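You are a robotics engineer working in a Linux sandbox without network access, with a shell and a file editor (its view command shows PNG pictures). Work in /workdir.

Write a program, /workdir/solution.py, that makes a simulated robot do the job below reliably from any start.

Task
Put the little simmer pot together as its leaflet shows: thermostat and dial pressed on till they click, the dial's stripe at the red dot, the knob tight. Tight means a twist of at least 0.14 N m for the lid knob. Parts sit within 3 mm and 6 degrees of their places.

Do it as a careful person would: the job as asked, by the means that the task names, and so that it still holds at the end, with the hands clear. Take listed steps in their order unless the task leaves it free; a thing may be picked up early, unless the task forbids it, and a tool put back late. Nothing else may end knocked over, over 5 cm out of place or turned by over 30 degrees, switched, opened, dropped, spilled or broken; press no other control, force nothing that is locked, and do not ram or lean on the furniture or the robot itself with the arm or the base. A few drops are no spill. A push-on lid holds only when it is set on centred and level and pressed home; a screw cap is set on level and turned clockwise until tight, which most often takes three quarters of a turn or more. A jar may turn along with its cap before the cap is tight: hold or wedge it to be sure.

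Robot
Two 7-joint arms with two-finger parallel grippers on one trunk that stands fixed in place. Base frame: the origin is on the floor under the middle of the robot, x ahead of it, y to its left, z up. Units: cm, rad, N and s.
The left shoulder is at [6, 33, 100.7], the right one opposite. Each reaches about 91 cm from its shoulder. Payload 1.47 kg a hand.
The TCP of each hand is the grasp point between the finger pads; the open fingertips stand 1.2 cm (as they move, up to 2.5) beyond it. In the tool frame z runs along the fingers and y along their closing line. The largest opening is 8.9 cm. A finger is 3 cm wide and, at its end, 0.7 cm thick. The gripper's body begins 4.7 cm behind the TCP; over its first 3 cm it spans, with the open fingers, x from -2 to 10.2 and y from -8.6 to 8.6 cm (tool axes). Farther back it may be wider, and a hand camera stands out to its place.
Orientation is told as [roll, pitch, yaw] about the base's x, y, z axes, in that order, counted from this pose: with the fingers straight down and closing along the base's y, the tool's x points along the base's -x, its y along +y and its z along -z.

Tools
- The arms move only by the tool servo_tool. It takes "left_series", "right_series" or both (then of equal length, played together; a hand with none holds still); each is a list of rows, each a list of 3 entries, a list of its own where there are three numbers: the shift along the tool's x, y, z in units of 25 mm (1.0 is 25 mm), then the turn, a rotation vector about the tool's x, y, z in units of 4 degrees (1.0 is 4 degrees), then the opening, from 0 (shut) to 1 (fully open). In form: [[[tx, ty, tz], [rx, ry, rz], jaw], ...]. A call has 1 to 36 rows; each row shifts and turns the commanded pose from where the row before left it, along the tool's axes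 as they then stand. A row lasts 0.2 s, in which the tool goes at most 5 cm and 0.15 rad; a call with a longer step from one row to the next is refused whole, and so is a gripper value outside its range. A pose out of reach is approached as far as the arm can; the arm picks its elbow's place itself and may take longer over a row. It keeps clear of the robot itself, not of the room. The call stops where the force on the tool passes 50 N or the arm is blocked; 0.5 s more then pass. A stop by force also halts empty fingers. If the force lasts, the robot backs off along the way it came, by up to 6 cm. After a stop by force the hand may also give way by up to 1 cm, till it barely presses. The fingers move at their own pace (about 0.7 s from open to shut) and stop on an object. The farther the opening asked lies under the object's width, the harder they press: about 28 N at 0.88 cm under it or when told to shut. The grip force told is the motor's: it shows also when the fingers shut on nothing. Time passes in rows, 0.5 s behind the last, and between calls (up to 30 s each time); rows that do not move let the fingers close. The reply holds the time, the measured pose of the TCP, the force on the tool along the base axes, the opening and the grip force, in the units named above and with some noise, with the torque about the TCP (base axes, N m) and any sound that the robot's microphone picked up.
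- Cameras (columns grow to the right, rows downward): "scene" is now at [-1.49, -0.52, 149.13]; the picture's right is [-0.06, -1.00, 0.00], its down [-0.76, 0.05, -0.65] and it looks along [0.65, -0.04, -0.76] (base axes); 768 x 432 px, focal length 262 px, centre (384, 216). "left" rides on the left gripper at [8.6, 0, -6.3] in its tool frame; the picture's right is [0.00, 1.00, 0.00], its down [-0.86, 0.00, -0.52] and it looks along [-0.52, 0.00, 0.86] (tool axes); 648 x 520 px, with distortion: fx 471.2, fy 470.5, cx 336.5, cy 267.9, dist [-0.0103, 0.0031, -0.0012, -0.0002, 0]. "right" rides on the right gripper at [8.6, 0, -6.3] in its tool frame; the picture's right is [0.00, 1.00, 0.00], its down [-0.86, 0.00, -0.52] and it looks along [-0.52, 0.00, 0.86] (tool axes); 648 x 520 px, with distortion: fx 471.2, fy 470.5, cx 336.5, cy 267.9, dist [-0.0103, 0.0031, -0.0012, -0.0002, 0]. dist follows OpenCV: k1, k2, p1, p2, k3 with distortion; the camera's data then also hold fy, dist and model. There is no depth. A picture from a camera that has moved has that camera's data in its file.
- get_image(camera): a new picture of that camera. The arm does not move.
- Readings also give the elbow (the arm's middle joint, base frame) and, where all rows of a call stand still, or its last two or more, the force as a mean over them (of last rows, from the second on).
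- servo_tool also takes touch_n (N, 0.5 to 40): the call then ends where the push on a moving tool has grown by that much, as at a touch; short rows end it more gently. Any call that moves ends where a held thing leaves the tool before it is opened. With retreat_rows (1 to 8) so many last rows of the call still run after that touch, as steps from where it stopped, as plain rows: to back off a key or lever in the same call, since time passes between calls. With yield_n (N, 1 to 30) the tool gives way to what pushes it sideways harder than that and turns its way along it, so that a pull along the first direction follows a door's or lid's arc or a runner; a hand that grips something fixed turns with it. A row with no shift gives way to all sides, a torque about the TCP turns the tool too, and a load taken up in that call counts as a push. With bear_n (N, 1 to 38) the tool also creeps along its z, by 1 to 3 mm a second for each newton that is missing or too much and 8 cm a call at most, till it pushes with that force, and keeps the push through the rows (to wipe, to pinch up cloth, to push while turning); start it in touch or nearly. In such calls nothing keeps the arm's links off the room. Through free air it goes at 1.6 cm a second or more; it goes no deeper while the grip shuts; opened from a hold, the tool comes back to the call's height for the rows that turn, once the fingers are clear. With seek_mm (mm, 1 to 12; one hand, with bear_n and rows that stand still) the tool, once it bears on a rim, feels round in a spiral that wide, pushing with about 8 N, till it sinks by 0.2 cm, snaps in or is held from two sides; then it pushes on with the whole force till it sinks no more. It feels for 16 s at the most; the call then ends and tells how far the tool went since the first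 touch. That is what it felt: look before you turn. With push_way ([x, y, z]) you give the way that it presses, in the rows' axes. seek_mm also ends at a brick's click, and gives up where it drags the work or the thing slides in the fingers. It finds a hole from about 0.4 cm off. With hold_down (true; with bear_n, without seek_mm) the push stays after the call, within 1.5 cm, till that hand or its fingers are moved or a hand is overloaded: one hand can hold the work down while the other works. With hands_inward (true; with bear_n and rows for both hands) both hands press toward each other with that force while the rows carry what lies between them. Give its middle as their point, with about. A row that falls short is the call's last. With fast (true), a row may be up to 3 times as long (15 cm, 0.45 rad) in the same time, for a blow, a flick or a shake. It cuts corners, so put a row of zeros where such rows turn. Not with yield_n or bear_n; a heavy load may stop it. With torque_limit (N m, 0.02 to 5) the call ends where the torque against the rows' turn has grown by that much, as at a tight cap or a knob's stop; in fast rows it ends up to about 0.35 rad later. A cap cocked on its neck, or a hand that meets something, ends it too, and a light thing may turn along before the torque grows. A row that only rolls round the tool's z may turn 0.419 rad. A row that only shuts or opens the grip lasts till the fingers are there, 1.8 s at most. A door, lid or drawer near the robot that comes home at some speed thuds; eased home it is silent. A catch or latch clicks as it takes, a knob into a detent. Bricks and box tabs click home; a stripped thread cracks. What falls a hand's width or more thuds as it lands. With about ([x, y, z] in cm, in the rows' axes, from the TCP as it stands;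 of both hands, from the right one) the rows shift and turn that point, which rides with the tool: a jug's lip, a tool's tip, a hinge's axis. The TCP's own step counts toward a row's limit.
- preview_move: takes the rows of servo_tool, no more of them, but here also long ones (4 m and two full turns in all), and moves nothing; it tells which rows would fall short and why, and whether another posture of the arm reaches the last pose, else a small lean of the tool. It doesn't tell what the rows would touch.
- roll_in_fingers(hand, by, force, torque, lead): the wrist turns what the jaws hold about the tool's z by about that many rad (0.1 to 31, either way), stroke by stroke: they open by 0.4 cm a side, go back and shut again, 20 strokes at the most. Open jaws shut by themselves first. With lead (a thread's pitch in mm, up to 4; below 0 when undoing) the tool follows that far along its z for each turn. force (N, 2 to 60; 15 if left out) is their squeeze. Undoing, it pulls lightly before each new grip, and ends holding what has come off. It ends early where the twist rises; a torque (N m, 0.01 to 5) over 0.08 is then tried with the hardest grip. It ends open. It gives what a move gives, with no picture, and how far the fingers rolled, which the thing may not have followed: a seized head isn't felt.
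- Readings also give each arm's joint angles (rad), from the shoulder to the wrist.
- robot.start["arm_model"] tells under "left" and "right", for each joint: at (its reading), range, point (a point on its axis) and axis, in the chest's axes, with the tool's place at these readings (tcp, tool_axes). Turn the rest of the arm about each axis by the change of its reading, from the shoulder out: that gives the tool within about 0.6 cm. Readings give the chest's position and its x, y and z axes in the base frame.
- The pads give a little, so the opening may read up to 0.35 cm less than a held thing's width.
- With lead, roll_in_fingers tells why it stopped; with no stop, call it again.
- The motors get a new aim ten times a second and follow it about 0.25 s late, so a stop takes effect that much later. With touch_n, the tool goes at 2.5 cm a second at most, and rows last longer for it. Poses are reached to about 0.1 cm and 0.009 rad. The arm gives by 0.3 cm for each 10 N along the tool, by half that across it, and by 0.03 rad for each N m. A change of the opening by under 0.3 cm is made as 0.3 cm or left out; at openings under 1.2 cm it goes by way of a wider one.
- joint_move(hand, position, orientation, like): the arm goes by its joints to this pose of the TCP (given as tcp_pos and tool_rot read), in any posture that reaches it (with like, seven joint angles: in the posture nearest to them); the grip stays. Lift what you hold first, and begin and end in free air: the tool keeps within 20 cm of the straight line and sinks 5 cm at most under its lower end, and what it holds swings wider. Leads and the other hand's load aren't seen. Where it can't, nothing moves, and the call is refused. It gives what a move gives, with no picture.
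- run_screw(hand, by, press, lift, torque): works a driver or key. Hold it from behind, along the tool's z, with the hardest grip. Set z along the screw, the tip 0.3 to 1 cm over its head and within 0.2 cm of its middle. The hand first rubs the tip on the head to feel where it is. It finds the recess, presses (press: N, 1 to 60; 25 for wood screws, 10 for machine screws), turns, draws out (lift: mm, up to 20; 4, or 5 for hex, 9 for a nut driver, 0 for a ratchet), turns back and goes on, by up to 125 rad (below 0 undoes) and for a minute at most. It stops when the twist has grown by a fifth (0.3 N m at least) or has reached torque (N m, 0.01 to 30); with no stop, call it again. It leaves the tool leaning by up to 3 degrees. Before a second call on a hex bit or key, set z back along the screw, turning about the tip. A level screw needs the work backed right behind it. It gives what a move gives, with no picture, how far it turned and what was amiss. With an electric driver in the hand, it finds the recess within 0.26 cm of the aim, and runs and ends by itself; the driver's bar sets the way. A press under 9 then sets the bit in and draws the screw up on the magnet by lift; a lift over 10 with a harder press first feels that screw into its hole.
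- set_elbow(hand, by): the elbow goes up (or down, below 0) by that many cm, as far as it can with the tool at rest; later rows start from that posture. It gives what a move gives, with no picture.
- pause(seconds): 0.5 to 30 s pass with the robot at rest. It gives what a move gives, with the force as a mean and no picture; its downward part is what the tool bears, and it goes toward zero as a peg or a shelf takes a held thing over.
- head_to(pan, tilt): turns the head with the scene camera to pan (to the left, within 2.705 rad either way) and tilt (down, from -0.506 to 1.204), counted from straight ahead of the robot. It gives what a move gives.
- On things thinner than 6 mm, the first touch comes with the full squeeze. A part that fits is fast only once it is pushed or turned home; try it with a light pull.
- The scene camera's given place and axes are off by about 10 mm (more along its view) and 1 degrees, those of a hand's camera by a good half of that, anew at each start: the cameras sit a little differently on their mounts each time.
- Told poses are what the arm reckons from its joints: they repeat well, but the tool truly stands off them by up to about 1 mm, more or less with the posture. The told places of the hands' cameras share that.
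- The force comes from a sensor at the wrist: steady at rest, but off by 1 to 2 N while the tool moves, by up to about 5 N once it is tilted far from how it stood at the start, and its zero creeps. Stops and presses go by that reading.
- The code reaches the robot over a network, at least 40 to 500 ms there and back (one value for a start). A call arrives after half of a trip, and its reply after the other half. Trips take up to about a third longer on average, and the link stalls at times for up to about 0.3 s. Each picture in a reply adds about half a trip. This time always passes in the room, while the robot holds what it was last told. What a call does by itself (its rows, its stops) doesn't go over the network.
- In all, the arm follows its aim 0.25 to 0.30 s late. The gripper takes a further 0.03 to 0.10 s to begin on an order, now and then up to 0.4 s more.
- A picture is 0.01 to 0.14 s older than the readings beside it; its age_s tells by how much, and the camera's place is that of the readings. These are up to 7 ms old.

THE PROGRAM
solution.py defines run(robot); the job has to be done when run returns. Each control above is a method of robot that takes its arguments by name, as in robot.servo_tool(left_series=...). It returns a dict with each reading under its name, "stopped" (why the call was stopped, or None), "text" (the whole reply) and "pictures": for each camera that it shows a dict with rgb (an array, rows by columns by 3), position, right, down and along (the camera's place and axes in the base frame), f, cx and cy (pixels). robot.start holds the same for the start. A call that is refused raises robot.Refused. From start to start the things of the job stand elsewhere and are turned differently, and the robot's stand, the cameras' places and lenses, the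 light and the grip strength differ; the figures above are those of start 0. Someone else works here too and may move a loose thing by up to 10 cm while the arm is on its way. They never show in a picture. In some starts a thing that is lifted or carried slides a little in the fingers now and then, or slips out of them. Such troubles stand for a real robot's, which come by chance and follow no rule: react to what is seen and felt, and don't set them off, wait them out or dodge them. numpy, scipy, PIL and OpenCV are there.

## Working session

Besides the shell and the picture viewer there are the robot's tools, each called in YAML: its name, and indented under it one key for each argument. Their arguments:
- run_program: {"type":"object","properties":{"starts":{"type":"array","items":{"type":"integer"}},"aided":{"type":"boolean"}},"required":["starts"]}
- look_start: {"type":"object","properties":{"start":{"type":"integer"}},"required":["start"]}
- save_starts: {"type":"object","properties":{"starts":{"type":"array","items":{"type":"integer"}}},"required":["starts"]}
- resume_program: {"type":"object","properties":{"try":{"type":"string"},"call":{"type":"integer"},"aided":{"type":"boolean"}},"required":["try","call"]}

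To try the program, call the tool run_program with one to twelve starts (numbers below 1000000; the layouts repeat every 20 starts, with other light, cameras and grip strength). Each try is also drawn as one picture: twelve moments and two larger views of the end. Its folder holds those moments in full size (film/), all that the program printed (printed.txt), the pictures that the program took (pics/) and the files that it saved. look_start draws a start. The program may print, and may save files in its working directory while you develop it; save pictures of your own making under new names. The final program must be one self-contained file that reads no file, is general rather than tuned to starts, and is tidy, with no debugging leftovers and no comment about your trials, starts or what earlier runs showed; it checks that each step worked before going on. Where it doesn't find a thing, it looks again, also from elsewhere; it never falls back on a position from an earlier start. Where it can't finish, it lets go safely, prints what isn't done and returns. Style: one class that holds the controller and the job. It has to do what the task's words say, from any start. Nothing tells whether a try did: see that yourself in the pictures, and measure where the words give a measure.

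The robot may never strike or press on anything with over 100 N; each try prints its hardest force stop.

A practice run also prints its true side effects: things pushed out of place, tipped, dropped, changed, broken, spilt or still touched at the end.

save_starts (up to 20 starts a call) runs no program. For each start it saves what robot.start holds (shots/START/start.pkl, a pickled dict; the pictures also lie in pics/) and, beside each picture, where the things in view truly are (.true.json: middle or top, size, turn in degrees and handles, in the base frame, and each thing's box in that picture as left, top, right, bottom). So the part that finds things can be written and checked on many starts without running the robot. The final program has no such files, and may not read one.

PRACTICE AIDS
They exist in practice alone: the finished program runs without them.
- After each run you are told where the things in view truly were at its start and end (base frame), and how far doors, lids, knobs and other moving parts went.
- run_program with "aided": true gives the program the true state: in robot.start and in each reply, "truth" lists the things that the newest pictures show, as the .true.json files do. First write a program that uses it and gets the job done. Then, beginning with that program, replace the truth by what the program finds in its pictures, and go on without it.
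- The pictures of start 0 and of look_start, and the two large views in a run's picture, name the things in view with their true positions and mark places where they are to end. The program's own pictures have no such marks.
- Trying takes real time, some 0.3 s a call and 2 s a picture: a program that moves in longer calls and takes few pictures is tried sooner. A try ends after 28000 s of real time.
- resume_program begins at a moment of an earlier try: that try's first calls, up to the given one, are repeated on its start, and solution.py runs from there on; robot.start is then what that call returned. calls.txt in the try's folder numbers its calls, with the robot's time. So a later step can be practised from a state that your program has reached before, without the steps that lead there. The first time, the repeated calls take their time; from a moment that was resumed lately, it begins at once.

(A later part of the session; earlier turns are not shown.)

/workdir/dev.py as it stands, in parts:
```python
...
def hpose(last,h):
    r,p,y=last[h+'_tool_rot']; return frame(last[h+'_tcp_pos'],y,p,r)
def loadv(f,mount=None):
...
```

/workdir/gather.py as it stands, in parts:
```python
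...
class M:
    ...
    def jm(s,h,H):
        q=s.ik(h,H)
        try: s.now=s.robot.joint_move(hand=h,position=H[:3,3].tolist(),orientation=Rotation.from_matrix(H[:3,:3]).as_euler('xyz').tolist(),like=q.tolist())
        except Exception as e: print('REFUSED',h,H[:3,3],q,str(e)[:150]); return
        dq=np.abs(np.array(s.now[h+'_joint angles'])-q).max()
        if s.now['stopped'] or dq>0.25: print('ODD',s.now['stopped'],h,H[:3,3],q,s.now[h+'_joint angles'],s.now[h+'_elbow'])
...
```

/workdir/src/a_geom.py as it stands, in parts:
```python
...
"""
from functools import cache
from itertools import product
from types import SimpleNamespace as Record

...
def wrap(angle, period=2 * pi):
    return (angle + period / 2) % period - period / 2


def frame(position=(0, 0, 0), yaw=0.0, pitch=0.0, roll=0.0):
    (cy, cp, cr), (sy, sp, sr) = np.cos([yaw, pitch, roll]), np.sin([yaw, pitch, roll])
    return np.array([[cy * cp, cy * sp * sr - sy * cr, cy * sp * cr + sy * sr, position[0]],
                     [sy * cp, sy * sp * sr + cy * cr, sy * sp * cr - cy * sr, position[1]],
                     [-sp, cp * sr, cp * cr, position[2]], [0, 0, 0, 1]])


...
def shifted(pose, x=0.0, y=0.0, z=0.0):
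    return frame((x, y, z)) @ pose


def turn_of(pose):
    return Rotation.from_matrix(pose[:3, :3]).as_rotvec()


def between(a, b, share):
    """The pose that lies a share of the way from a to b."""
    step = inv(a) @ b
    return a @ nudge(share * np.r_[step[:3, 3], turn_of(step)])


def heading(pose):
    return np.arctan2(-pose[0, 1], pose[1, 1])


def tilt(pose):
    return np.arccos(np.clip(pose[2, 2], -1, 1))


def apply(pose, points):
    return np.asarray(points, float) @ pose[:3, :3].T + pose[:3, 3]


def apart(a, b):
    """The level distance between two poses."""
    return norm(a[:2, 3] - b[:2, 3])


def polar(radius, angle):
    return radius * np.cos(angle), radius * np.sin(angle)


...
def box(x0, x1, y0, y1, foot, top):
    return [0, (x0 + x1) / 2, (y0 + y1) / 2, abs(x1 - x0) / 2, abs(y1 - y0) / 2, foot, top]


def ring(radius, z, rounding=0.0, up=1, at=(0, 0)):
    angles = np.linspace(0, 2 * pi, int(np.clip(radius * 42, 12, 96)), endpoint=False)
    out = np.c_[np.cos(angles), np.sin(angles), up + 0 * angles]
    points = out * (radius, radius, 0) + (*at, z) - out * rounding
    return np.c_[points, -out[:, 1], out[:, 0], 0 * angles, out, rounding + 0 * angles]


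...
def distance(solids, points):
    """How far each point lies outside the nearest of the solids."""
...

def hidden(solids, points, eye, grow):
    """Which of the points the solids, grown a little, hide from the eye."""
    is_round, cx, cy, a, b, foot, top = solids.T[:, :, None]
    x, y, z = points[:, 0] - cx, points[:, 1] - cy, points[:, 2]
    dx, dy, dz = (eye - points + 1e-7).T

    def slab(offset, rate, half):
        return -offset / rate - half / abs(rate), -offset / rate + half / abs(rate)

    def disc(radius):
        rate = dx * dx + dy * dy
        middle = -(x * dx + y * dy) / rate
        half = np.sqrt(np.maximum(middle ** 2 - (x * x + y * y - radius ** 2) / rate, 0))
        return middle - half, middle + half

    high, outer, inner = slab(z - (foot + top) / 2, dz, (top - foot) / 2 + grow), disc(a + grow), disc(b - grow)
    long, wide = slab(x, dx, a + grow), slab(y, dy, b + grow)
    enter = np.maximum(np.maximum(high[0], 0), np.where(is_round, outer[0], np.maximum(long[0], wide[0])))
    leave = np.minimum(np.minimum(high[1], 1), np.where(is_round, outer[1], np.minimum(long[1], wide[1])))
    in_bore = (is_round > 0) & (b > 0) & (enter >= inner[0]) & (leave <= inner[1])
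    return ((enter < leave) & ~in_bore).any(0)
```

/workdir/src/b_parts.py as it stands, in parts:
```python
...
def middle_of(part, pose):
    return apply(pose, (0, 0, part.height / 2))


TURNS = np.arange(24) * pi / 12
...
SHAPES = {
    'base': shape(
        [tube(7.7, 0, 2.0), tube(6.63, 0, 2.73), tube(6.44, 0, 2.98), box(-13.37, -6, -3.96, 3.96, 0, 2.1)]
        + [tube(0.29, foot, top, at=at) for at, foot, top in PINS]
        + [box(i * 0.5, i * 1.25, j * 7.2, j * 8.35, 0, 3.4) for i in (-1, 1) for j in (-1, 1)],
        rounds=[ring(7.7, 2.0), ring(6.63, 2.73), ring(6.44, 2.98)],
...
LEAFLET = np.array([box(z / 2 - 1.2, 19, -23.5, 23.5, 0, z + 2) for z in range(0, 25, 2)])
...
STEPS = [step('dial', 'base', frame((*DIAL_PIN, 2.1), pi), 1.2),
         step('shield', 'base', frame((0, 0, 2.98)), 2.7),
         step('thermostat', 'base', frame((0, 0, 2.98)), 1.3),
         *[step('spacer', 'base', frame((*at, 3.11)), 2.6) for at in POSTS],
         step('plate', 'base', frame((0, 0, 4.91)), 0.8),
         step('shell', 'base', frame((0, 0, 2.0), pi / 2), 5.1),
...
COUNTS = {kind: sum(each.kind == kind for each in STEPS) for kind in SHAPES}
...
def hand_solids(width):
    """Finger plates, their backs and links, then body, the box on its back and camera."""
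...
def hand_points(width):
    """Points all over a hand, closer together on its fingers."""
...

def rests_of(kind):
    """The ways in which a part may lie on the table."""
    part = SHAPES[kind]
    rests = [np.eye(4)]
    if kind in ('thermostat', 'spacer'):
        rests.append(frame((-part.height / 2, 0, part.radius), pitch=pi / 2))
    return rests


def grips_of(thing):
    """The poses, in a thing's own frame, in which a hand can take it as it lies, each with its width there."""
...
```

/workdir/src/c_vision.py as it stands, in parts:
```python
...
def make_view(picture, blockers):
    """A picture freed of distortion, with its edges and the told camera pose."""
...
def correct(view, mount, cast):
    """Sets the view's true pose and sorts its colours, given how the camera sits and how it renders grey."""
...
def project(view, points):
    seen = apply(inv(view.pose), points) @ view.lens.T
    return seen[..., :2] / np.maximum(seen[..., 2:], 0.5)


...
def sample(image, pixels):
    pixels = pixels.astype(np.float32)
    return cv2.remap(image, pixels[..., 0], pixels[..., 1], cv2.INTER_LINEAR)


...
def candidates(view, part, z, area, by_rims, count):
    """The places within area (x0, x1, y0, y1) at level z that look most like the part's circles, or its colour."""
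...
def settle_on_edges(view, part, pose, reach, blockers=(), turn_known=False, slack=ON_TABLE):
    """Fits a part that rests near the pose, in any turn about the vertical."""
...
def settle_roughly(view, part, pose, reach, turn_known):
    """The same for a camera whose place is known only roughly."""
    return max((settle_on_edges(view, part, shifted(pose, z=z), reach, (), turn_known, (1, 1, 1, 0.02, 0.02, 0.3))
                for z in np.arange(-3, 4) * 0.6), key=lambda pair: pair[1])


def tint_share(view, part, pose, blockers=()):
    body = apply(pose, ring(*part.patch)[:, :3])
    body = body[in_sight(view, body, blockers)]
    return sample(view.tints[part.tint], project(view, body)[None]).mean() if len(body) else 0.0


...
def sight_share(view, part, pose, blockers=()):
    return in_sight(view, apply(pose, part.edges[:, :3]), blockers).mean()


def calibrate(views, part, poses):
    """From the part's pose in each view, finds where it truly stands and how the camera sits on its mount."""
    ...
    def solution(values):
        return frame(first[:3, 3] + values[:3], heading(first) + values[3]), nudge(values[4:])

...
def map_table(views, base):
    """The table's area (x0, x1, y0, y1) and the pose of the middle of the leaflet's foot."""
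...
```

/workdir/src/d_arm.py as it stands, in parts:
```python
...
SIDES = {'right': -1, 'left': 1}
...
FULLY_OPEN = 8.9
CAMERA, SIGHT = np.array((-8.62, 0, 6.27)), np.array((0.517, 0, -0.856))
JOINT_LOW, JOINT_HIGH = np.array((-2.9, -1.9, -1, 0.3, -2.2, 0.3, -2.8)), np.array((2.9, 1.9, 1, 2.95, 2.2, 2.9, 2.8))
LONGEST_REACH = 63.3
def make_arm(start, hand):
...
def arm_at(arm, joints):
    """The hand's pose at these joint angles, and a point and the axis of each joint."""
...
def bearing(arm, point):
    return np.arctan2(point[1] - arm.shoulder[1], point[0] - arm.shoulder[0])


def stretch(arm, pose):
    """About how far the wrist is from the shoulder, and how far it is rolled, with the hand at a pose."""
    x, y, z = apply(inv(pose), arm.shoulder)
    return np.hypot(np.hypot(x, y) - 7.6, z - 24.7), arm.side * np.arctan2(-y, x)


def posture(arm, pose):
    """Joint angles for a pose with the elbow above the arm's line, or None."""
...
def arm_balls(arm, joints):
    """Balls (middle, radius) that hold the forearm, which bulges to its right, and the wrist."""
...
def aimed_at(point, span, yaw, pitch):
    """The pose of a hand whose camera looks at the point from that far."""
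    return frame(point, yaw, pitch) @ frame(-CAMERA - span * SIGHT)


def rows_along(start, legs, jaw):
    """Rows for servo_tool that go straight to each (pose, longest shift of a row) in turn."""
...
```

```bash
cd /workdir; cat > src/e_job.py <<'E'


# ------------------------------------------------------------------------------------------------ job

TABLE_HEIGHT = 74.0
SPARE_OPENING = 1.3
TIGHT = 0.24


class Setback(Exception):
    """A move or a step went wrong in a way that another try may mend."""


def thing_at(kind, pose, score):
    return Record(kind=kind, part=SHAPES[kind], pose=pose, score=score, fitted=False)


def nearest_turn(seat, pose, period):
    """The seat, turned as near to the pose as the part's symmetry allows."""
    angle = turn_of(inv(seat) @ pose)[2] if tilt(pose) > 1 else wrap(heading(pose) - heading(seat))
    return seat @ frame(yaw=angle - wrap(angle, period) if period else angle)


class PotBuilder:
    def __init__(self, robot):
        self.robot, self.now = robot, robot.start
        self.arms = {hand: make_arm(robot.start, hand) for hand in SIDES}
        self.cameras = {hand: (np.eye(4), (0, 0)) for hand in SIDES}
        self.hand, self.jaws, self.held = 'left', dict.fromkeys(SIDES, FULLY_OPEN), None
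        self.table, self.area, self.leaflet = TABLE_HEIGHT, np.array((20, 100, -47.5, 47.5)), frame((200, 0, 0))
        self.things, self.base = [], None
        self.chance, self.setbacks = np.random.default_rng(0), 0

    # ------------------------------------------------------------------------------------- controller

    def call(self, control, **arguments):
        """Runs a control and returns why it stopped, if it did."""
        try:
            self.now = getattr(self.robot, control)(**arguments)
        except self.robot.Refused as refusal:
            raise Setback(f'{control} was refused: {refusal}') from refusal
        return self.now['stopped']

    def reading(self, name):
        return np.array(self.now[f'{self.hand}_{name}'])

    def pose(self):
        return frame(self.reading('tcp_pos'), *self.reading('tool_rot')[::-1])

    def servo(self, legs, **options):
        rows = rows_along(self.pose(), legs, self.jaws[self.hand] / FULLY_OPEN)
        for first in range(0, len(rows), 36):
            if stopped := self.call('servo_tool', **{f'{self.hand}_series': rows[first:first + 36]}, **options):
                return stopped
        return None

    def glide(self, goal, stride=2.5):
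        if stopped := self.servo([(goal, stride)]):
            raise Setback(stopped)

    def settle(self, goal):
        """Glides to a pose and takes out what is left of the error."""
        for _ in range(3):
            self.glide(goal, 1.0)
            miss = inv(self.pose()) @ goal
            if norm(miss[:3, 3]) < 0.03 and norm(turn_of(miss)) < 0.004:
                break

    def lower(self, goal, slow, touch):
        """Goes down to the goal, slowly over the last cm of it, and tells whether a touch ended the move."""
        start = self.pose()
        share = 1 - slow / max(norm(goal[:3, 3] - start[:3, 3]), 0.01)
        legs = [(between(start, goal, share), 0.7)] if share > 0 else []
        return bool(self.servo(legs + [(goal, 0.15)], touch_n=touch))

    def set_jaw(self, width):
        self.jaws[self.hand] = min(width, FULLY_OPEN)
        self.call('servo_tool', **{f'{self.hand}_series': [[[0, 0, 0], [0, 0, 0], self.jaws[self.hand] / FULLY_OPEN]]})

    def rise(self, z=None):
        pose = self.pose()
        z = self.carry_height(pose, self.held and self.held.part, self.held and pose @ self.hold) if z is None else z
        if z > pose[2, 3] + 0.3:
            self.glide(shifted(pose, z=z - pose[2, 3]), 2.0)

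    def travel(self, goal):
        """Goes through free air to a pose, by a detour where the direct swing would pass too near a thing."""
        arm, here, start = self.arms[self.hand], self.pose(), self.reading('joint angles')
        end = posture(arm, goal)
        if end is None:
            raise Setback('a pose is out of reach')
        if norm(goal[:3, 3] - here[:3, 3]) < 5 and norm(turn_of(inv(here) @ goal)) < 0.5 and abs(end - start).max() < 1:
            return self.glide(goal)
        middle = arm_at(arm, (start + end) / 2)[0]
        back = np.array(polar(-1, bearing(arm, middle[:3, 3])))
        detours = (posture(arm, shifted(middle, *(back * inward + (0, -arm.side * across)), up))
                   for up, inward, across in sorted(product((2, 7, 14), (0, 7, 14), (0, 8)), key=sum))
        enough, best = min(1.5, self.path_gap([start, start]), self.path_gap([end, end])) - 0.15, (-np.inf, [])
        for route in chain([[end]], ([via, end] for via in detours if via is not None)):
            best = max(best, (self.path_gap([start, *route]), route), key=lambda pair: pair[0])
            if best[0] > enough:
                break
        if best[0] < min(enough, 0):
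            raise Setback('no clear way for the arm')
        for joints in best[1]:
            pose = goal if joints is end else arm_at(arm, joints)[0]
            if stopped := self.call('joint_move', hand=self.hand, position=pose[:3, 3].tolist(), like=joints.tolist(),
                                    orientation=Rotation.from_matrix(pose[:3, :3]).as_euler('xyz').tolist()):
                raise Setback(stopped)

    def park(self):
        side = SIDES[self.hand]
        self.rise()
        self.travel(frame((36, 27 * side, self.table + 36), side * pi / 2))

    def use(self, hand):
        if hand != self.hand:
            self.park()
            self.hand = hand

    # --------------------------------------------------------------------------------------- planning

    def bodies(self, *but):
        return [(thing.part.solids, thing.pose) for thing in self.things
                if not any(thing is other for other in (self.held, *but))]

    def room(self):
        """The leaflet, the wall along the table's right edge and the counter along its left."""
        right, left = self.area[2:]
        return [(LEAFLET, self.leaflet),
                (np.array([box(-50, 200, right - 50, right + 0.3, -99, 200), box(-50, 200, left - 0.3, left + 50, -99, 27)]),
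                 frame((0, 0, self.table)))]

    def gap(self, balls, *but):
        """How near balls (middle, radius) come to the room and the things."""
        least = 3.0
        for solids, pose in self.room() + self.bodies(*but):
            points = apply(inv(pose), balls[:, :3])
            near = distance(bounds(solids), points) - balls[:, 3] < least
            if near.any():
                least = min(least, (distance(solids, points[near]) - balls[near, 3]).min())
        return least

    def clearance(self, hand, pose, width, *but, joints=None, load=()):
        """How near an arm comes to anything with its hand at a pose; below zero also where it is out of reach."""
        arm, points = self.arms[hand], apply(pose, np.vstack([hand_points(round(width, 1)), *load]))
        if points[:, 2].min() < self.table + 0.2 or (joints is None and (joints := posture(arm, pose)) is None):
            return -9.0
        return self.gap(np.vstack([np.c_[points, np.zeros(len(points))], arm_balls(arm, joints)]), *but)

    def path_gap(self, route):
        load = [apply(self.hold, self.held.part.edges[::3, :3])] if self.held else []
        postures = [joints for a, b in zip(route, route[1:]) for joints in np.linspace(a, b, int(abs(b - a).max() / 0.12) + 2)]
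        return min(self.clearance(self.hand, arm_at(self.arms[self.hand], joints)[0], float(self.reading('width')),
                                  joints=joints, load=load) for joints in postures)

    def carry_height(self, pose, part=None, part_pose=None):
        """The height of the TCP at which the hand and the part in it pass over all things."""
        lowest = apply(pose, hand_points(2.0))[:, 2].min()
        if part:
            lowest = min(lowest, apply(part_pose, part.solids[:, [1, 2, 5]])[:, 2].min() - 1)
        top = max([thing.pose[2, 3] + thing.part.height for thing in self.things] + [self.table + 10.5])
        return top + 1.7 + pose[2, 3] - lowest

    def above(self, pose, part, part_pose):
        return shifted(pose, z=self.carry_height(pose, part, part_pose) - pose[2, 3])

    def strain(self, hand, pose):
        """A quick measure of how awkward a pose is."""
        length, roll = stretch(self.arms[hand], shifted(pose, z=7))
        return 2.5 * tilt(pose) + 0.2 * max(length - 57, 25 - length, 0) + 0.01 * length + max(abs(roll) - 2.1, 0)

    def effort(self, hand, thing, grip, width, rest):
        """What it costs to have the hand at a thing that rests at a pose, infinite where that is not possible."""
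        pose, opening = rest @ grip, width + SPARE_OPENING
        gap = self.clearance(hand, pose, opening, thing)
        if (gap < 0.25 or distance(thing.part.solids, apply(grip, hand_points(round(opening, 1)))).min() < 0.15
                or self.clearance(hand, self.above(pose, thing.part, rest), opening, thing) < 0.25):
            return np.inf
        return self.strain(hand, pose) + 1.5 * max(1.2 - gap, 0)

    def plan(self, things, targets, hands=SIDES):
        """A good way to take one of the things to one of the target poses, or None."""
        options = [Record(thing=thing, hand=hand, grip=grip, width=width)
                   for thing, hand in product(things, hands) for grip, width in grips_of(thing)]
        here, known, plans = self.pose(), {}, []
        for option in options:
            pick = option.thing.pose @ option.grip
            option.cost = (0.25 * abs(wrap(heading(pick) - heading(here))) if option.hand == self.hand else 0.6)
            option.cost += self.setbacks * self.chance.uniform(0, 0.5) + 0.02 * apart(pick, targets[0])
            option.rank = option.cost + self.strain(option.hand, pick) + min(
                self.strain(option.hand, target @ option.grip) for target in targets[::len(targets) // 13 + 1])
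        for option in sorted(options, key=lambda each: each.rank):
            hand, thing, grip = option.hand, option.thing, option.grip
            option.cost += self.effort(hand, thing, grip, option.width, thing.pose)
            if option.cost == np.inf:
                continue
            puts = []
            for index, target in enumerate(targets):
                key = (hand, *np.round(target @ grip, 2).ravel())
                if key not in known:
                    known[key] = self.effort(hand, thing, grip, option.width, target)
                puts.append((known[key] + 0.1 * abs(wrap(heading(target) - heading(thing.pose))), index))
            option.cost, option.target = option.cost + min(puts)[0], targets[min(puts)[1]]
            plans += [option] * bool(option.cost < np.inf)
            if len(plans) > 25:
                break
        return min(plans, key=lambda each: each.cost, default=None)

    def free_spots(self, thing):
        """Clear places on the table near the pot, the handiest first."""
        spots = []
        for ahead, aside in product(range(-18, 4, 3), range(-30, 31, 3)):
            spot = frame(self.base.pose[:3, 3] + (ahead, aside, 0))
            ball = np.r_[spot[:2, 3], self.table + 1, thing.part.radius + 2]
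            if spot[0, 3] - ball[3] > max(self.area[0] + 3, 30) and (gap := self.gap(ball[None], thing)) > 0.5:
                spots.append((0.3 * apart(spot, thing.pose) + apart(spot, self.base.pose) - 4 * gap, spot))
        chosen = []
        for _, spot in sorted(spots, key=lambda pair: pair[0]):
            chosen += [spot] * all(apart(spot, other) > 7 for other in chosen)
        return chosen[:5]

    # ----------------------------------------------------------------------------------------- seeing

    def look(self):
        picture = self.robot.get_image(camera=self.hand)['pictures'][self.hand]
        fingers = hand_solids(float(self.reading('width')))[:8]
        return correct(make_view(picture, [(fingers, self.pose())]), *self.cameras[self.hand])

    def look_at(self, point, span, yaw, pitch):
        """Takes a picture of a point from the free pose that comes nearest to the one asked for."""
        back = np.array((*polar(-1, bearing(self.arms[self.hand], point)), 0))
        changes = product((0, 1, -1, 2, -2, 4, -4), (0, 1, -1, 2, -2), (0, 1, -1, 2, 3, 5), (0, 1, 2))
        for turn, lean, draw, nearer in sorted(changes, key=norm):
            pose = aimed_at(point + 3.5 * draw * back, span * (1 - 0.1 * nearer), yaw + 0.25 * turn, pitch + 0.15 * lean)
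            if pose[2, 3] > self.carry_height(pose) and self.clearance(self.hand, pose, FULLY_OPEN) > 1:
                self.rise()
                self.travel(pose)
                return self.look()
        raise Setback('no place to look from')

    def loose(self, kind):
        return [thing for thing in self.things if thing.kind == kind and not thing.fitted]

    def missing(self):
        return [kind for kind in SHAPES if COUNTS[kind] > sum(thing.kind == kind and thing.score > 0 for thing in self.things)]

    def judge(self, view, kind, pose, reach, blockers, turn_known=False):
        """Fits a part that lies near the pose; its score is zero where it is not there."""
        part = SHAPES[kind]
        pose, score = settle_on_edges(view, part, pose, reach, blockers, turn_known)
        coloured = tint_share(view, part, pose, blockers) > 0.25 or (kind == 'thermostat' and tilt(pose) < 1)
        return pose, score if score > part.least and coloured else 0.0

    def detect(self, view, kinds):
        """Adds what the view shows of these kinds; where finds overlap or are too many, the clearest stay."""
        for kind in sorted(kinds, key=lambda each: -SHAPES[each].radius):
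            part, finds = SHAPES[kind], []
            blockers = [(LEAFLET, self.leaflet)] + [(thing.part.solids, thing.pose) for thing in self.things
                                                    if thing.fitted or thing.part.radius > 2 * part.radius]
            for rest in rests_of(kind):
                by_rims = tilt(rest) < 1 and len(part.rims) > 0
                level = self.table + (part.rim_z if by_rims else 1.2)
                for place in candidates(view, part, level, self.area, by_rims, 3 if part.radius > 3 else 7):
                    pose, score = self.judge(view, kind, frame((*place, self.table)) @ rest, 0.4 if by_rims else 0.9, blockers)
                    if score and sight_share(view, part, pose, blockers) > 0.6:
                        finds.append(thing_at(kind, pose, score))
            kept = []
            for thing in sorted(self.things + finds, key=lambda each: (not each.fitted, -each.score)):
                room = thing.fitted or sum(other.kind == thing.kind for other in kept) < COUNTS[thing.kind]
                if room and (thing.fitted or not any(overlap(thing, other) for other in kept)):
                    kept.append(thing)
            self.things = kept

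    def observe(self, view, wanted=None):
        """Brings the loose things up to date with a view, and looks in it for any that are missing."""
        for thing in self.things:
            blockers = self.bodies(thing) + [(LEAFLET, self.leaflet)]
            if not thing.fitted and sight_share(view, thing.part, thing.pose, blockers) > (0.3 if thing is wanted else 0.85):
                pose, thing.score = self.judge(view, thing.kind, thing.pose, 1.0, blockers, True)
                thing.pose = pose if thing.score else thing.pose
        self.detect(view, self.missing())

    def search_for(self, kinds, near):
        """Looks over the table, from near a place outward and from two sides, till none of these is missing."""
        x, y, _ = self.base.pose[:3, 3]
        spots = [np.array((x + ahead, y + aside, self.table)) for ahead in (-12, 8) for aside in (-36, -13, 13, 36)]
        spots = [near] + sorted(spots, key=lambda spot: norm(spot - near) + 25 * ((spot[1] - y) * (near[1] - y) < 0))
        for turn, spot in product((2.2, 4.2), spots):
            if not set(kinds) & set(self.missing()):
                return
            with suppress(Setback):
                self.use('left' if spot[1] > y else 'right')
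                self.observe(self.look_at(spot, 38, bearing(self.arms[self.hand], spot) + SIDES[self.hand] * turn, 0.3))

    def find_base(self):
        part, side = SHAPES['base'], SIDES[self.hand]
        for x, y in ((54, 0), (64, -8), (44, -8), (64, 12), (44, 12)):
            self.travel(frame((x - 2, y + 2 * side, self.table + 38), side * pi / 2, 0.45))
            view = self.look()
            for place in candidates(view, part, self.table + part.rim_z, (30, 90, -35, 35), True, 4):
                pose, score = settle_roughly(view, part, frame((*place, self.table)), 0.5, False)
                if score > part.least:
                    return thing_at('base', frame((*pose[:2, 3], self.table), heading(pose)), score), view
        raise Setback('the base was not found')

    def calibrate_camera(self):
        """Learns from looks at the base how this hand's camera sits and how it renders grey."""
        base, side, views, poses = self.base, SIDES[self.hand], [], []
        point = apply(base.pose, (-1, 0, 3))
        wishes = [(0.6, 0, 27), (2.2, 0.1, 30), (3.6, 0.5, 24), (5.4, 0, 24), (4.4, 0.2, 28), (3, 0.4, 28), (1.4, 0.2, 25)]
        for turn, pitch, span in wishes:
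            view = self.look_at(point, span, bearing(self.arms[self.hand], point) + side * turn, pitch)
            pose, score = settle_roughly(view, base.part, base.pose, 2.5, True)
            if score > base.part.least:
                views, poses = views + [view], poses + [pose]
            if len(views) >= 4:
                pose, mount, error = calibrate(views, base.part, poses)
                if error < 0.45:
                    patch = apply(pose, ring(*base.part.patch)[:, :3])
                    cast = np.median([sample(view.hue, project(view, patch)[None])[0] for view in views], (0, 1))
                    self.cameras[self.hand], base.pose, self.table = (mount, cast), pose, pose[2, 3]
                    return views
        raise Setback('the camera could not be calibrated')

    def survey(self):
        """Finds the base, calibrates both cameras on it, then maps the table and all that lies on it."""
        self.use('right')
        self.base, first = self.find_base()
        self.base.fitted, self.things = True, [self.base]
        x, y, _ = self.base.pose[:3, 3]
        self.area, self.leaflet = np.array((x - 25, x + 35, y - 47.5, y + 47.5)), frame((x + 10, y, self.table))
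        close, wide = [], []
        for hand, side in SIDES.items():
            self.use(hand)
            close += [correct(view, *self.cameras[hand]) for view in self.calibrate_camera()]
            for aside, pitch in ((10, 0.4), (37, 0.2)):
                wide.append(self.look_at(np.array((x - 3, y + side * aside, self.table)), 47, side * pi / 2, pitch))
        wide.append(correct(first, *self.cameras['right']))
        self.area, self.leaflet = map_table(close + wide, self.base.pose)
        for view in wide:
            self.detect(view, [kind for kind in SHAPES if COUNTS[kind]])
        for view in close:
            self.detect(view, self.missing())
        self.search_for(self.missing(), self.base.pose[:3, 3])

    # --------------------------------------------------------------------------------------- handling

    def take(self, things, targets):
        """Picks one of the things up in a grip that suits a target; returns the plan, or None if there is none."""
        plan, seen = self.plan(things, targets), False
        for _ in range(5):
            if plan is None:
                return None
            thing, pick = plan.thing, plan.thing.pose @ plan.grip
            over = self.above(pick, thing.part, thing.pose)
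            if seen and plan.hand == self.hand and apart(over, self.pose()) < 3 and abs(wrap(heading(over) - heading(self.pose()))) < 0.6:
                break
            self.use(plan.hand)
            self.rise()
            self.travel(over)
            self.observe(self.look(), thing)
            things = [each for each in self.loose(thing.kind) if each.score and apart(each.pose, thing.pose) < 12]
            if not things:
                raise Setback(f'the {thing.kind} is not where it was seen')
            seen = any(each is thing for each in things)
            plan = self.plan([thing] if seen else things, targets)
        else:
            raise Setback(f'the {thing.kind} was not seen steadily')
        self.jaws[self.hand] = plan.width + SPARE_OPENING
        self.set_jaw(plan.width + SPARE_OPENING)
        self.glide(over)
        if self.lower(pick, 0.5, 4):
            raise Setback(f'the fingers met something on their way to the {thing.kind}')
        self.settle(pick)
        self.set_jaw(0)
        self.held, self.hold, self.width = thing, inv(self.pose()) @ thing.pose, plan.width
        self.check_grip()
        self.glide(shifted(self.pose(), z=1), 0.4)
        self.rise()
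        self.check_grip()
        return plan

    def check_grip(self):
        if not -min(0.45, self.width / 2) < self.reading('width') - self.width < 0.6:
            raise Setback(f'the {self.held.kind} is not in the fingers as it should be')

    def carry(self, target):
        """Brings the held thing high over a pose."""
        goal = self.above(target @ inv(self.hold), self.held.part, target)
        self.rise()
        self.travel(goal)
        self.check_grip()

    def measure_hold(self, view):
        hand = self.pose()
        pose, score = fit(view, self.held.part, hand @ self.hold, (0.2, 0.1, 0.1, 0.02, 0.04, 0.15), hand @ frame((0, 0, -1.4)),
                          reaches=(10, 7, 4, 2.5, 1.5))
        self.hold = inv(hand) @ pose
        return score

    def measure_host(self, view, host):
        blockers = self.bodies(host) + [(self.held.part.solids, self.pose() @ self.hold)] * bool(self.held)
        pose, score = fit(view, host.part, host.pose, (0.3, 0.3, 0.05, 0.002, 0.002, 0.02), None, blockers, reaches=(7, 4, 2.5, 1.5))
        move = pose @ inv(host.pose)
        host.pose = pose
        return score

    def release(self):
        thing, self.held = self.held, None
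        thing.pose = self.pose() @ self.hold
        self.set_jaw(self.width + SPARE_OPENING)
        self.glide(shifted(self.pose(), z=2), 0.7)
        self.rise()

    def set_down(self, target):
        self.carry(target)
        thing, goal = self.held, target @ inv(self.hold)
        self.lower(shifted(goal, z=-0.2), 1.0, 3)
        self.release()
        thing.pose = frame((*target[:2, 3], self.table), heading(target)) @ rests_of(thing.kind)[int(tilt(target) > 1)]

    def shift(self, things):
        """Moves one of the things to where it is easier to take, upright if that can be done."""
        for thing in things:
            spots = self.free_spots(thing)
            lying = tilt(thing.pose) > 1
            leaning = [frame((0, 0, thing.part.radius * np.sin(lean)), pitch=lean) for lean in (0.0, 0.15, 0.3)]
            for rests in (leaning, rests_of(thing.kind)[1:]) if lying else ([np.eye(4)],):
                targets = [spot @ frame(yaw=yaw) @ rest for spot in spots for yaw in TURNS[::2] for rest in rests]
                if targets and (plan := self.take([thing], targets)):
                    return self.set_down(plan.target)
        raise Setback(f'no way to take the {things[0].kind}')

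    def fit_part(self, step):
        """Takes a part of the step's kind to its seat."""
        part = SHAPES[step.kind]
        host = next(thing for thing in self.things if thing.kind == step.host)
        if not any(thing.score for thing in self.loose(step.kind)):
            self.search_for([step.kind], (self.loose(step.kind) or [host])[0].pose[:3, 3])
        things = [thing for thing in self.loose(step.kind) if thing.score]
        if not things:
            raise Setback(f'no {step.kind} was found')
        turns = np.arange(0, 6.2, part.period) if part.period else TURNS
        plan = self.take(things, [host.pose @ step.seat @ frame(yaw=yaw) for yaw in turns])
        if plan is None:
            self.shift(things)
            return False
        thing = self.held
        self.carry(plan.target)
        self.glide(shifted(plan.target, z=step.depth + 1.2) @ inv(self.hold))
        self.check_grip()
        view = self.look()
        self.measure_hold(view)
        self.measure_host(view, host)
        seat = nearest_turn(host.pose @ step.seat, self.pose() @ self.hold, part.period)
        self.settle(shifted(seat, z=step.depth + 0.3) @ inv(self.hold))
        self.lower(shifted(seat, z=-0.6) @ inv(self.hold), 2.0, 4)
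        self.seat(step, seat)
        self.release()
        thing.fitted, thing.pose = True, seat
        return True

    def seat(self, step, seat):
        if step.kind in ('dial', 'thermostat'):
            self.lower(shifted(seat, z=-1.2) @ inv(self.hold), 3, 28)

    def recover(self):
        """Lets go safely and lifts the hand clear."""
        if self.held and self.reading('width') > self.width / 2:
            self.set_down(self.free_spots(self.held)[0] @ frame(yaw=heading(self.pose() @ self.hold)))
        elif self.held:
            self.held.score, self.held = 0, None
        self.rise()

    def build(self):
        self.survey()
        for step in STEPS:
            self.setbacks = 0
            for _ in range(4):
                try:
                    if self.fit_part(step):
                        break
                except Setback as setback:
                    print(setback)
                    self.setbacks += 1
                    self.recover()
            else:
                print('not done', step.kind)
                break
        self.park()


def run(robot):
    PotBuilder(robot).build()
E
python3 - <<'E'
s=open('/workdir/src/a_geom.py').read()
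s=s.replace("from functools import cache\nfrom itertools import product\n","from contextlib import suppress\nfrom functools import cache\nfrom itertools import chain, product\n")
s=s.replace('''def hidden(''','''def bounds(solids):
    """One box round all the solids."""
    half = np.c_[solids[:, 3], np.where(solids[:, 0], solids[:, 3], solids[:, 4])]
    (x0, y0), (x1, y1) = (solids[:, 1:3] - half).min(0), (solids[:, 1:3] + half).max(0)
    return np.array([box(x0, x1, y0, y1, solids[:, 5].min(), solids[:, 6].max())])


def hidden(''',1)
open('/workdir/src/a_geom.py','w').write(s)
s=open('/workdir/src/b_parts.py').read()
s=s.replace('''def rests_of''','''def overlap(a, b):
    """Whether two things claim the same place on the table."""
    span = norm(middle_of(a.part, a.pose)[:2] - middle_of(b.part, b.pose)[:2])
    return span < 0.85 * sum(max(thing.part.rims, default=1.7) for thing in (a, b))


def rests_of''',1)
open('/workdir/src/b_parts.py','w').write(s)
s=open('/workdir/src/d_arm.py').read()
s=s.replace("2.95, 2.2","3.0, 2.2")
open('/workdir/src/d_arm.py','w').write(s)
E
cat > hook.py <<'E'


# ---- development hooks
import pickle, time
np.set_printoptions(precision=2, suppress=True, linewidth=220)
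def tpose(t):
    n=t['name'].split()[-1]; c=t['centre']; a=np.radians(t['yaw']); z=t['foot_top_z'][0]
    if n=='base': return n,frame((c[0]-2.9*np.sin(a),c[1]+2.9*np.cos(a),z),a+pi/2)
    if t['tilt']>45: return n,frame((c[0],c[1],z),a)@frame((-1.3,0,1),pitch=pi/2)
    return n,frame((c[0],c[1],z),a+{'dial':-pi/2,'shield':pi/2,'plate':pi/2}.get(n,0))
def six(p): return np.r_[p[:3,3],np.degrees(turn_of(p))]
class Spy:
    def __init__(s,robot): s.r=robot; s.start=robot.start; s.Refused=robot.Refused; s.pic=None; s.n=0
    def __getattr__(s,k):
        f=getattr(s.r,k)
        def g(**a):
            s.n+=1; out=f(**a)
            if k=='get_image': s.pic=out
            return out
        return g
class Dev(PotBuilder):
    shots=0
    def log(s,*a): print('[%d t%.0f]'%(s.robot.n,s.now['t']),*a,flush=True)
    def call(s,control,**a):
        r=super().call(control,**a)
        extra={k:v for k,v in s.now.items() if k not in s.robot.start and k not in('pictures','truth') and v}
        if r or any('sound' in k or 'hear' in k for k in extra) or VERBOSE: s.log(control,{k:v for k,v in a.items() if 'series' not in k and k not in('like','orientation','position')},'STOP' if r else '',r or '',six(s.pose()),'F',s.reading('force'),'w',s.reading('width'),extra)
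        return r
    def look(s):
        v=super().look(); s.shots+=1; v.n=s.shots; v.truth=[(*tpose(t),t) for t in s.robot.pic.get('truth') or []]
        pickle.dump(dict(pictures=s.robot.pic['pictures'],truth=s.robot.pic.get('truth'),last={k:x for k,x in s.now.items() if k!='pictures'},camera=s.cameras[s.hand],
            things=[(t.kind,t.pose,t.score,t.fitted,t is s.held) for t in s.things],hold=getattr(s,'hold',None),area=s.area,leaflet=s.leaflet,table=s.table,cameras=s.cameras,call=s.robot.n),open('im%03d_%s.pkl'%(s.shots,s.hand),'wb'))
        s.view=v; return v
    def err(s,kind,pose):
        T=[p for k,p,t in s.view.truth if k==kind]
        if not T: return ''
        p=min(T,key=lambda p:apart(p,pose)); per=SHAPES[kind].period
        return 'err %s %.1f'%(pose[:3,3]-p[:3,3],np.degrees(wrap(heading(pose)-heading(p),per)) if per else 0)
    def survey(s):
        super().survey(); s.log('area',s.area,'leaflet',six(s.leaflet),'missing',s.missing(),[(h,six(c[0]),c[1]) for h,c in s.cameras.items()])
        s.log(' '.join('%s(%.0f,%.0f)%s%.2f'%(t.kind,*t.pose[:2,3],'L' if tilt(t.pose)>1 else '',t.score) for t in s.things))
    def plan(s,things,*a,**k):
        t0=time.time(); p=super().plan(things,*a,**k)
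        s.log('plan',things[0].kind,p and (p.hand,'cost %.1f'%p.cost,'at',p.thing.pose[:2,3],'s%.2f'%p.thing.score,'yaw %.2f>%.2f tilt %.2f>%.2f'%(heading(p.thing.pose@p.grip),heading(p.target@p.grip),tilt(p.thing.pose@p.grip),tilt(p.target@p.grip)),s.err(p.thing.kind,p.thing.pose)),'%.1fs'%(time.time()-t0)); return p
    def measure_hold(s,view,*a):
        h=s.hold; r=super().measure_hold(view,*a); s.log('im',view.n,'hold',s.held.kind,r,'w',s.reading('width'),six(inv(h)@s.hold),s.err(s.held.kind,s.pose()@s.hold)); return r
    def measure_host(s,view,host,*a):
        h=host.pose; r=super().measure_host(view,host,*a); s.log('im',view.n,'host',host.kind,r,six(inv(h)@host.pose),s.err(host.kind,host.pose)); return r
    def lower(s,goal,slow,touch):
        r=super().lower(goal,slow,touch)
        if s.held: s.log('lowered',s.held.kind,'touch' if r else 'free','rel base',six(inv(s.base.pose)@s.pose()@s.hold),'F',s.reading('force'),'w',s.reading('width'))
        return r
VERBOSE=False
def run(robot):
    Dev(Spy(robot)).build()
E
cat > build.py <<'E'
import sys,glob
s=''.join(open(f).read() for f in sorted(glob.glob('/workdir/src/*.py')))
for f in sys.argv[1:]: s+=open(f).read()
compile(s,'solution.py','exec'); open('/workdir/solution.py','w').write(s); print(len(s.splitlines()),'lines')
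E
python3 build.py hook.py
```

```text
1268 lines
```

```bash
cd /workdir; cat > fake.py <<'E'
import sys,json,glob,pickle,time
exec(''.join(open(f).read() for f in sorted(glob.glob('/workdir/src/*.py')))+open('/workdir/hook.py').read())
class FakeRobot:
    class Refused(Exception): pass
    def __init__(s,start): s.start=start
class Fake(PotBuilder):
    def setup(s,i,jit=None):
        T={}
        for f in glob.glob(f'shots/{i}/pics/*.true.json'):
            for t in json.load(open(f))['things']: T[t['name'],tuple(t['centre'])]=t
        s.truth=[thing_at(*tpose(t),0.7) for t in T.values() if t['name'].split()[-1] in SHAPES]
        s.B=[t for t in s.truth if t.kind=='base'][0]; L=[t for t in T.values() if 'leaf' in t['name']]; x,y=s.B.pose[:2,3]
        s.L=frame((L[0]['centre'][0]-9.3,L[0]['centre'][1],74),np.radians(L[0]['yaw']+90)) if L else frame((x+17,y,74))
        s.A=np.array((x-23,x+35,min(y-49.5,min(t.pose[1,3] for t in s.truth)-5.8),max(y+49.5,max(t.pose[1,3] for t in s.truth)+5.8))); s.notes=[]; s.now=dict(s.now); s.vias=0
    def put(s,pose,q=None):
        h=s.hand; q=posture(s.arms[h],pose) if q is None else q
        if q is None: s.notes.append('servo-out'); q=s.reading('joint angles')
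        s.now.update({h+'_tcp_pos':pose[:3,3],h+'_tool_rot':Rotation.from_matrix(pose[:3,:3]).as_euler('xyz'),h+'_joint angles':q})
    def call(s,control,**a):
        if control=='joint_move': s.put(frame(a['position'],*a['orientation'][::-1]),np.array(a['like'])); s.vias+=1
        s.now[s.hand+'_width']=s.jaws[s.hand] or s.w
    def servo(s,legs,**o): s.put(legs[-1][0])
    def look(s): return None
    def observe(s,*a): pass
    def measure_hold(s,v): return 1
    def measure_host(s,v,h): return 1
    def plan(s,*a,**k):
        p=super().plan(*a,**k)
        if p: s.w=p.width; s.last=p
        return p
    def travel(s,g):
        n=s.vias; super().travel(g)
        if s.vias-n>1: s.notes.append('via')
    def lower(s,goal,slow,touch): s.put(goal); return False
    def release(s):
        p=s.last; s.notes.append('%s:%s%.2f%s c%.1f'%(s.held.kind[:5],s.hand[0],tilt(p.thing.pose@p.grip),'>%.2f'%tilt(p.target@p.grip) if tilt(p.thing.pose)>1 else '',p.cost)); super().release()
    def survey(s):
        s.use('right'); s.travel(frame((52,-2,112),-pi/2,0.45))
        s.base=s.B; s.B.fitted=True; s.things=[s.B]; x,y,_=s.B.pose[:3,3]
        s.area, s.leaflet = np.array((x - 25, x + 35, y - 47.5, y + 47.5)), frame((x + 10, y, s.table))
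        for hand,side in SIDES.items():
            s.use(hand); point=apply(s.B.pose,(-1,0,3)); az=bearing(s.arms[hand],point)
            W=[(point,span,az+side*turn,pitch) for turn,pitch,span in [(0.6, 0, 27), (2.2, 0.1, 30), (3.6, 0.5, 24), (5.4, 0, 24)]]+[(np.array((x-3,y+side*aside,74)),47,side*pi/2,pitch) for aside,pitch in ((10,.4),(37,.2))]
            for k,w in enumerate(W):
                s.look_at(*w); d=inv(aimed_at(*w))@s.pose()
                if norm(d[:3,3])>5 or norm(turn_of(d))>0.35: s.notes.append('look%s%d(%.0f,%.1f)'%(hand[0],k,norm(d[:3,3]),norm(turn_of(d))))
        s.things=s.truth; s.area=s.A; s.leaflet=s.L
for i in map(int,sys.argv[1:]):
    t0=time.time(); b=Fake(FakeRobot(pickle.load(open(f'shots/{i}/start.pkl','rb')))); b.setup(i)
    try: b.build()
    except Setback as e: print('SETBACK',e)
    print(i,'%.0fs'%(time.time()-t0),' | '.join(b.notes),flush=True)
E
python3 fake.py 0 7 13
```

```text
0 21s dial:l0.00 c2.9 | via | via | shiel:l0.45 c6.6 | therm:r0.00>0.00 c2.5 | therm:r0.20>1.07 c4.2 | therm:r0.00 c3.4 | space:r0.00 c3.9 | space:l0.00 c2.7 | space:l0.00 c3.4 | plate:l0.00 c1.8 | shell:l0.00 c1.5 | handl:r0.00 c2.3 | handl:r0.75 c6.2 | crock:r0.00 c1.7 | lid:r0.15 c3.5 | knob:r0.00 c2.6
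7 21s lookr5(6,0.1) | dial:r0.00 c2.6 | shiel:l0.00 c2.9 | therm:l0.35>0.92 c3.9 | therm:l0.00 c2.2 | space:l0.00 c2.8 | space:l0.00 c3.0 | space:l0.00 c3.5 | plate:l0.00 c1.7 | shell:l0.00 c1.3 | handl:l0.00 c1.7 | handl:l0.00 c1.4 | crock:r0.00 c1.5 | lid:r0.15 c2.6 | knob:r0.00 c1.4
13 15s lookr5(6,0.1) | lookl1(5,0.0) | dial:r0.30 c5.7 | shiel:l0.00 c3.5 | therm:l0.15 c4.2 | space:l0.45 c5.0 | space:l0.15 c3.8 | space:r0.00 c4.0 | plate:l0.00 c2.5 | shell:l0.00 c2.1 | handl:r0.15 c4.0 | handl:l0.00 c3.8 | crock:r0.00 c2.7 | lid:r0.45 c4.3 | knob:r0.45 c3.9
```

```bash
cd /workdir; (python3 fake.py 1 2 3 4 5 6 8 9 10 > f1.txt 2>&1 &) ; python3 fake.py 11 12 14 15 16 17 18 19 > f2.txt 2>&1; sleep 20; cat f1.txt f2.txt
```

```text
1 20s lookr5(6,0.1) | dial:r0.00 c2.8 | shiel:l0.00 c3.3 | therm:l0.90>0.90 c6.5 | therm:l0.20>1.07 c5.6 | therm:l0.15 c3.6 | space:l0.45 c4.9 | space:l0.00 c3.2 | space:l0.00 c4.0 | plate:l0.00 c1.8 | shell:l0.00 c1.5 | handl:r0.00 c2.4 | handl:r0.30 c3.0 | handl:l0.15 c3.3 | crock:r0.00 c2.0 | lid:r0.15 c4.3 | knob:r0.30 c3.5
no clear way for the arm
no clear way for the arm
no clear way for the arm
no clear way for the arm
not done thermostat
2 22s lookr5(6,0.1) | dial:r0.00 c2.6 | shiel:l0.00 c3.0
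not done thermostat
3 20s dial:r0.00 c2.9 | via | shiel:l0.00 c2.9 | therm:l0.35>0.35 c3.9 | therm:l0.00>0.00 c0.7 | therm:l0.00>0.00 c0.7 | therm:l0.00>0.00 c0.7
4 28s dial:r0.00 c2.8 | shiel:l0.00 c2.9 | via | therm:l0.90>0.90 c6.9 | therm:l0.00>0.00 c2.5 | therm:l0.35>0.92 c4.2 | therm:l0.00 c2.3 | space:l0.00 c3.0 | space:l0.00 c2.8 | space:l0.15 c4.2 | plate:l0.00 c1.8 | shell:l0.00 c1.3 | via | handl:r0.00 c1.5 | handl:r0.00 c2.9 | crock:r0.00 c1.5 | lid:r0.00 c1.7 | knob:l0.00 c1.7
no clear way for the arm
no clear way for the arm
no clear way for the arm
no clear way for the arm
not done shield
SETBACK no clear way for the arm
5 7s lookr4(6,0.1) | lookr5(11,0.3) | dial:r0.00 c2.6
not done handle
6 39s lookr5(6,0.1) | dial:r0.00 c2.9 | shiel:l0.00 c3.1 | therm:l0.20>1.07 c4.3 | therm:l0.15 c3.7 | space:l0.45 c4.8 | space:l0.00 c2.9 | space:l0.00 c3.7 | plate:l0.00 c1.7 | shell:l0.00 c1.6 | handl:r0.00 c2.0 | handl:r0.00 c1.7 | handl:r0.00 c1.0 | handl:r0.00 c1.0 | handl:r0.00 c1.0
8 17s dial:r0.00 c2.9 | shiel:l0.00 c3.1 | therm:l0.00 c2.4 | space:r0.00 c3.2 | space:l0.00 c3.0 | space:l0.15 c4.5 | plate:l0.00 c1.8 | shell:l0.00 c1.5 | handl:r0.00 c1.6 | handl:r0.30 c4.9 | crock:r0.00 c1.6 | lid:r0.15 c2.9 | knob:r0.00 c1.8
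11 17s dial:r0.00 c2.6 | shiel:l0.00 c3.2 | therm:r0.20>1.07 c5.7 | therm:r0.00 c2.3 | space:r0.00 c2.8 | space:r0.00 c2.8 | space:r0.00 c3.7 | plate:r0.00 c1.5 | shell:r0.00 c1.5 | handl:r0.00 c1.6 | handl:r0.00 c2.3 | crock:r0.00 c1.6 | lid:r0.15 c3.3 | knob:r0.00 c1.3
12 22s lookr5(6,0.1) | dial:r0.00 c2.5 | shiel:l0.00 c3.0 | therm:r0.35>0.92 c4.3 | therm:r0.15 c3.2 | space:r0.00 c3.7 | space:r0.00 c3.0 | space:r0.00 c3.2 | plate:l0.00 c1.6 | shell:l0.00 c1.4 | handl:r0.00 c1.7 | handl:r0.30 c3.8 | handl:r0.00 c3.5 | crock:r0.00 c1.7 | lid:r0.15 c3.0 | knob:r0.00 c2.4
14 20s dial:r0.15 c3.5 | shiel:l0.00 c3.0 | therm:l0.35>0.92 c4.2 | therm:r0.00 c2.6 | space:r0.00 c2.9 | space:r0.00 c2.9 | space:r0.00 c3.1 | plate:l0.00 c1.7 | shell:l0.00 c1.5 | handl:r0.00 c1.9 | handl:r0.00 c2.0 | crock:r0.00 c1.5 | lid:r0.00 c1.8 | knob:r0.00 c1.5
15 25s lookr5(6,0.1) | dial:r0.00 c2.6 | shiel:l0.00 c3.5 | therm:l0.20>1.07 c4.9 | therm:l0.15 c3.5 | space:l0.45 c5.7 | space:l0.00 c3.3 | space:l0.00 c4.4 | plate:l0.00 c1.8 | shell:l0.00 c1.5 | handl:r0.00 c2.3 | handl:r0.15 c2.4 | handl:l0.15 c4.0 | crock:r0.00 c2.0 | lid:r0.30 c3.7 | knob:r0.30 c3.4
16 21s via | lookr5(10,0.0) | dial:r0.00 c3.0 | via | via | shiel:l0.00 c2.8 | therm:l0.35>0.92 c4.2 | therm:l0.00 c2.1 | space:l0.00 c2.8 | space:r0.00 c2.9 | space:r0.00 c3.2 | plate:l0.00 c1.7 | shell:l0.00 c1.2 | handl:l0.00 c2.2 | handl:l0.15 c2.5 | crock:l0.00 c1.6 | via | lid:r0.00 c1.8 | knob:l0.00 c1.6
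17 23s lookr5(9,0.3) | dial:r0.00 c2.9 | shiel:l0.00 c2.9 | therm:r0.35>0.92 c4.3 | therm:r0.00 c3.4 | space:r0.00 c3.2 | space:r0.00 c2.9 | space:l0.00 c3.0 | plate:l0.00 c1.6 | shell:l0.00 c1.3 | handl:l0.00 c1.6 | handl:l0.00 c3.1 | crock:l0.00 c1.6 | lid:r0.15 c2.5 | via | knob:r0.15 c2.2
no way to take the thermostat
no way to take the thermostat
no way to take the thermostat
no way to take the thermostat
not done thermostat
18 4s lookr5(9,0.3) | dial:l0.00 c2.7 | shiel:l0.00 c2.9
19 19s dial:l0.15 c4.0 | via | via | shiel:l0.00 c3.2 | therm:l0.20>1.07 c4.8 | therm:l0.00 c2.3 | space:l0.00 c3.0 | space:l0.00 c2.8 | space:l0.00 c3.2 | plate:l0.00 c1.7 | shell:l0.00 c1.4 | handl:r0.00 c1.5 | handl:r0.00 c2.0 | crock:r0.00 c1.4 | lid:r0.00 c1.7 | knob:r0.00 c1.8
```

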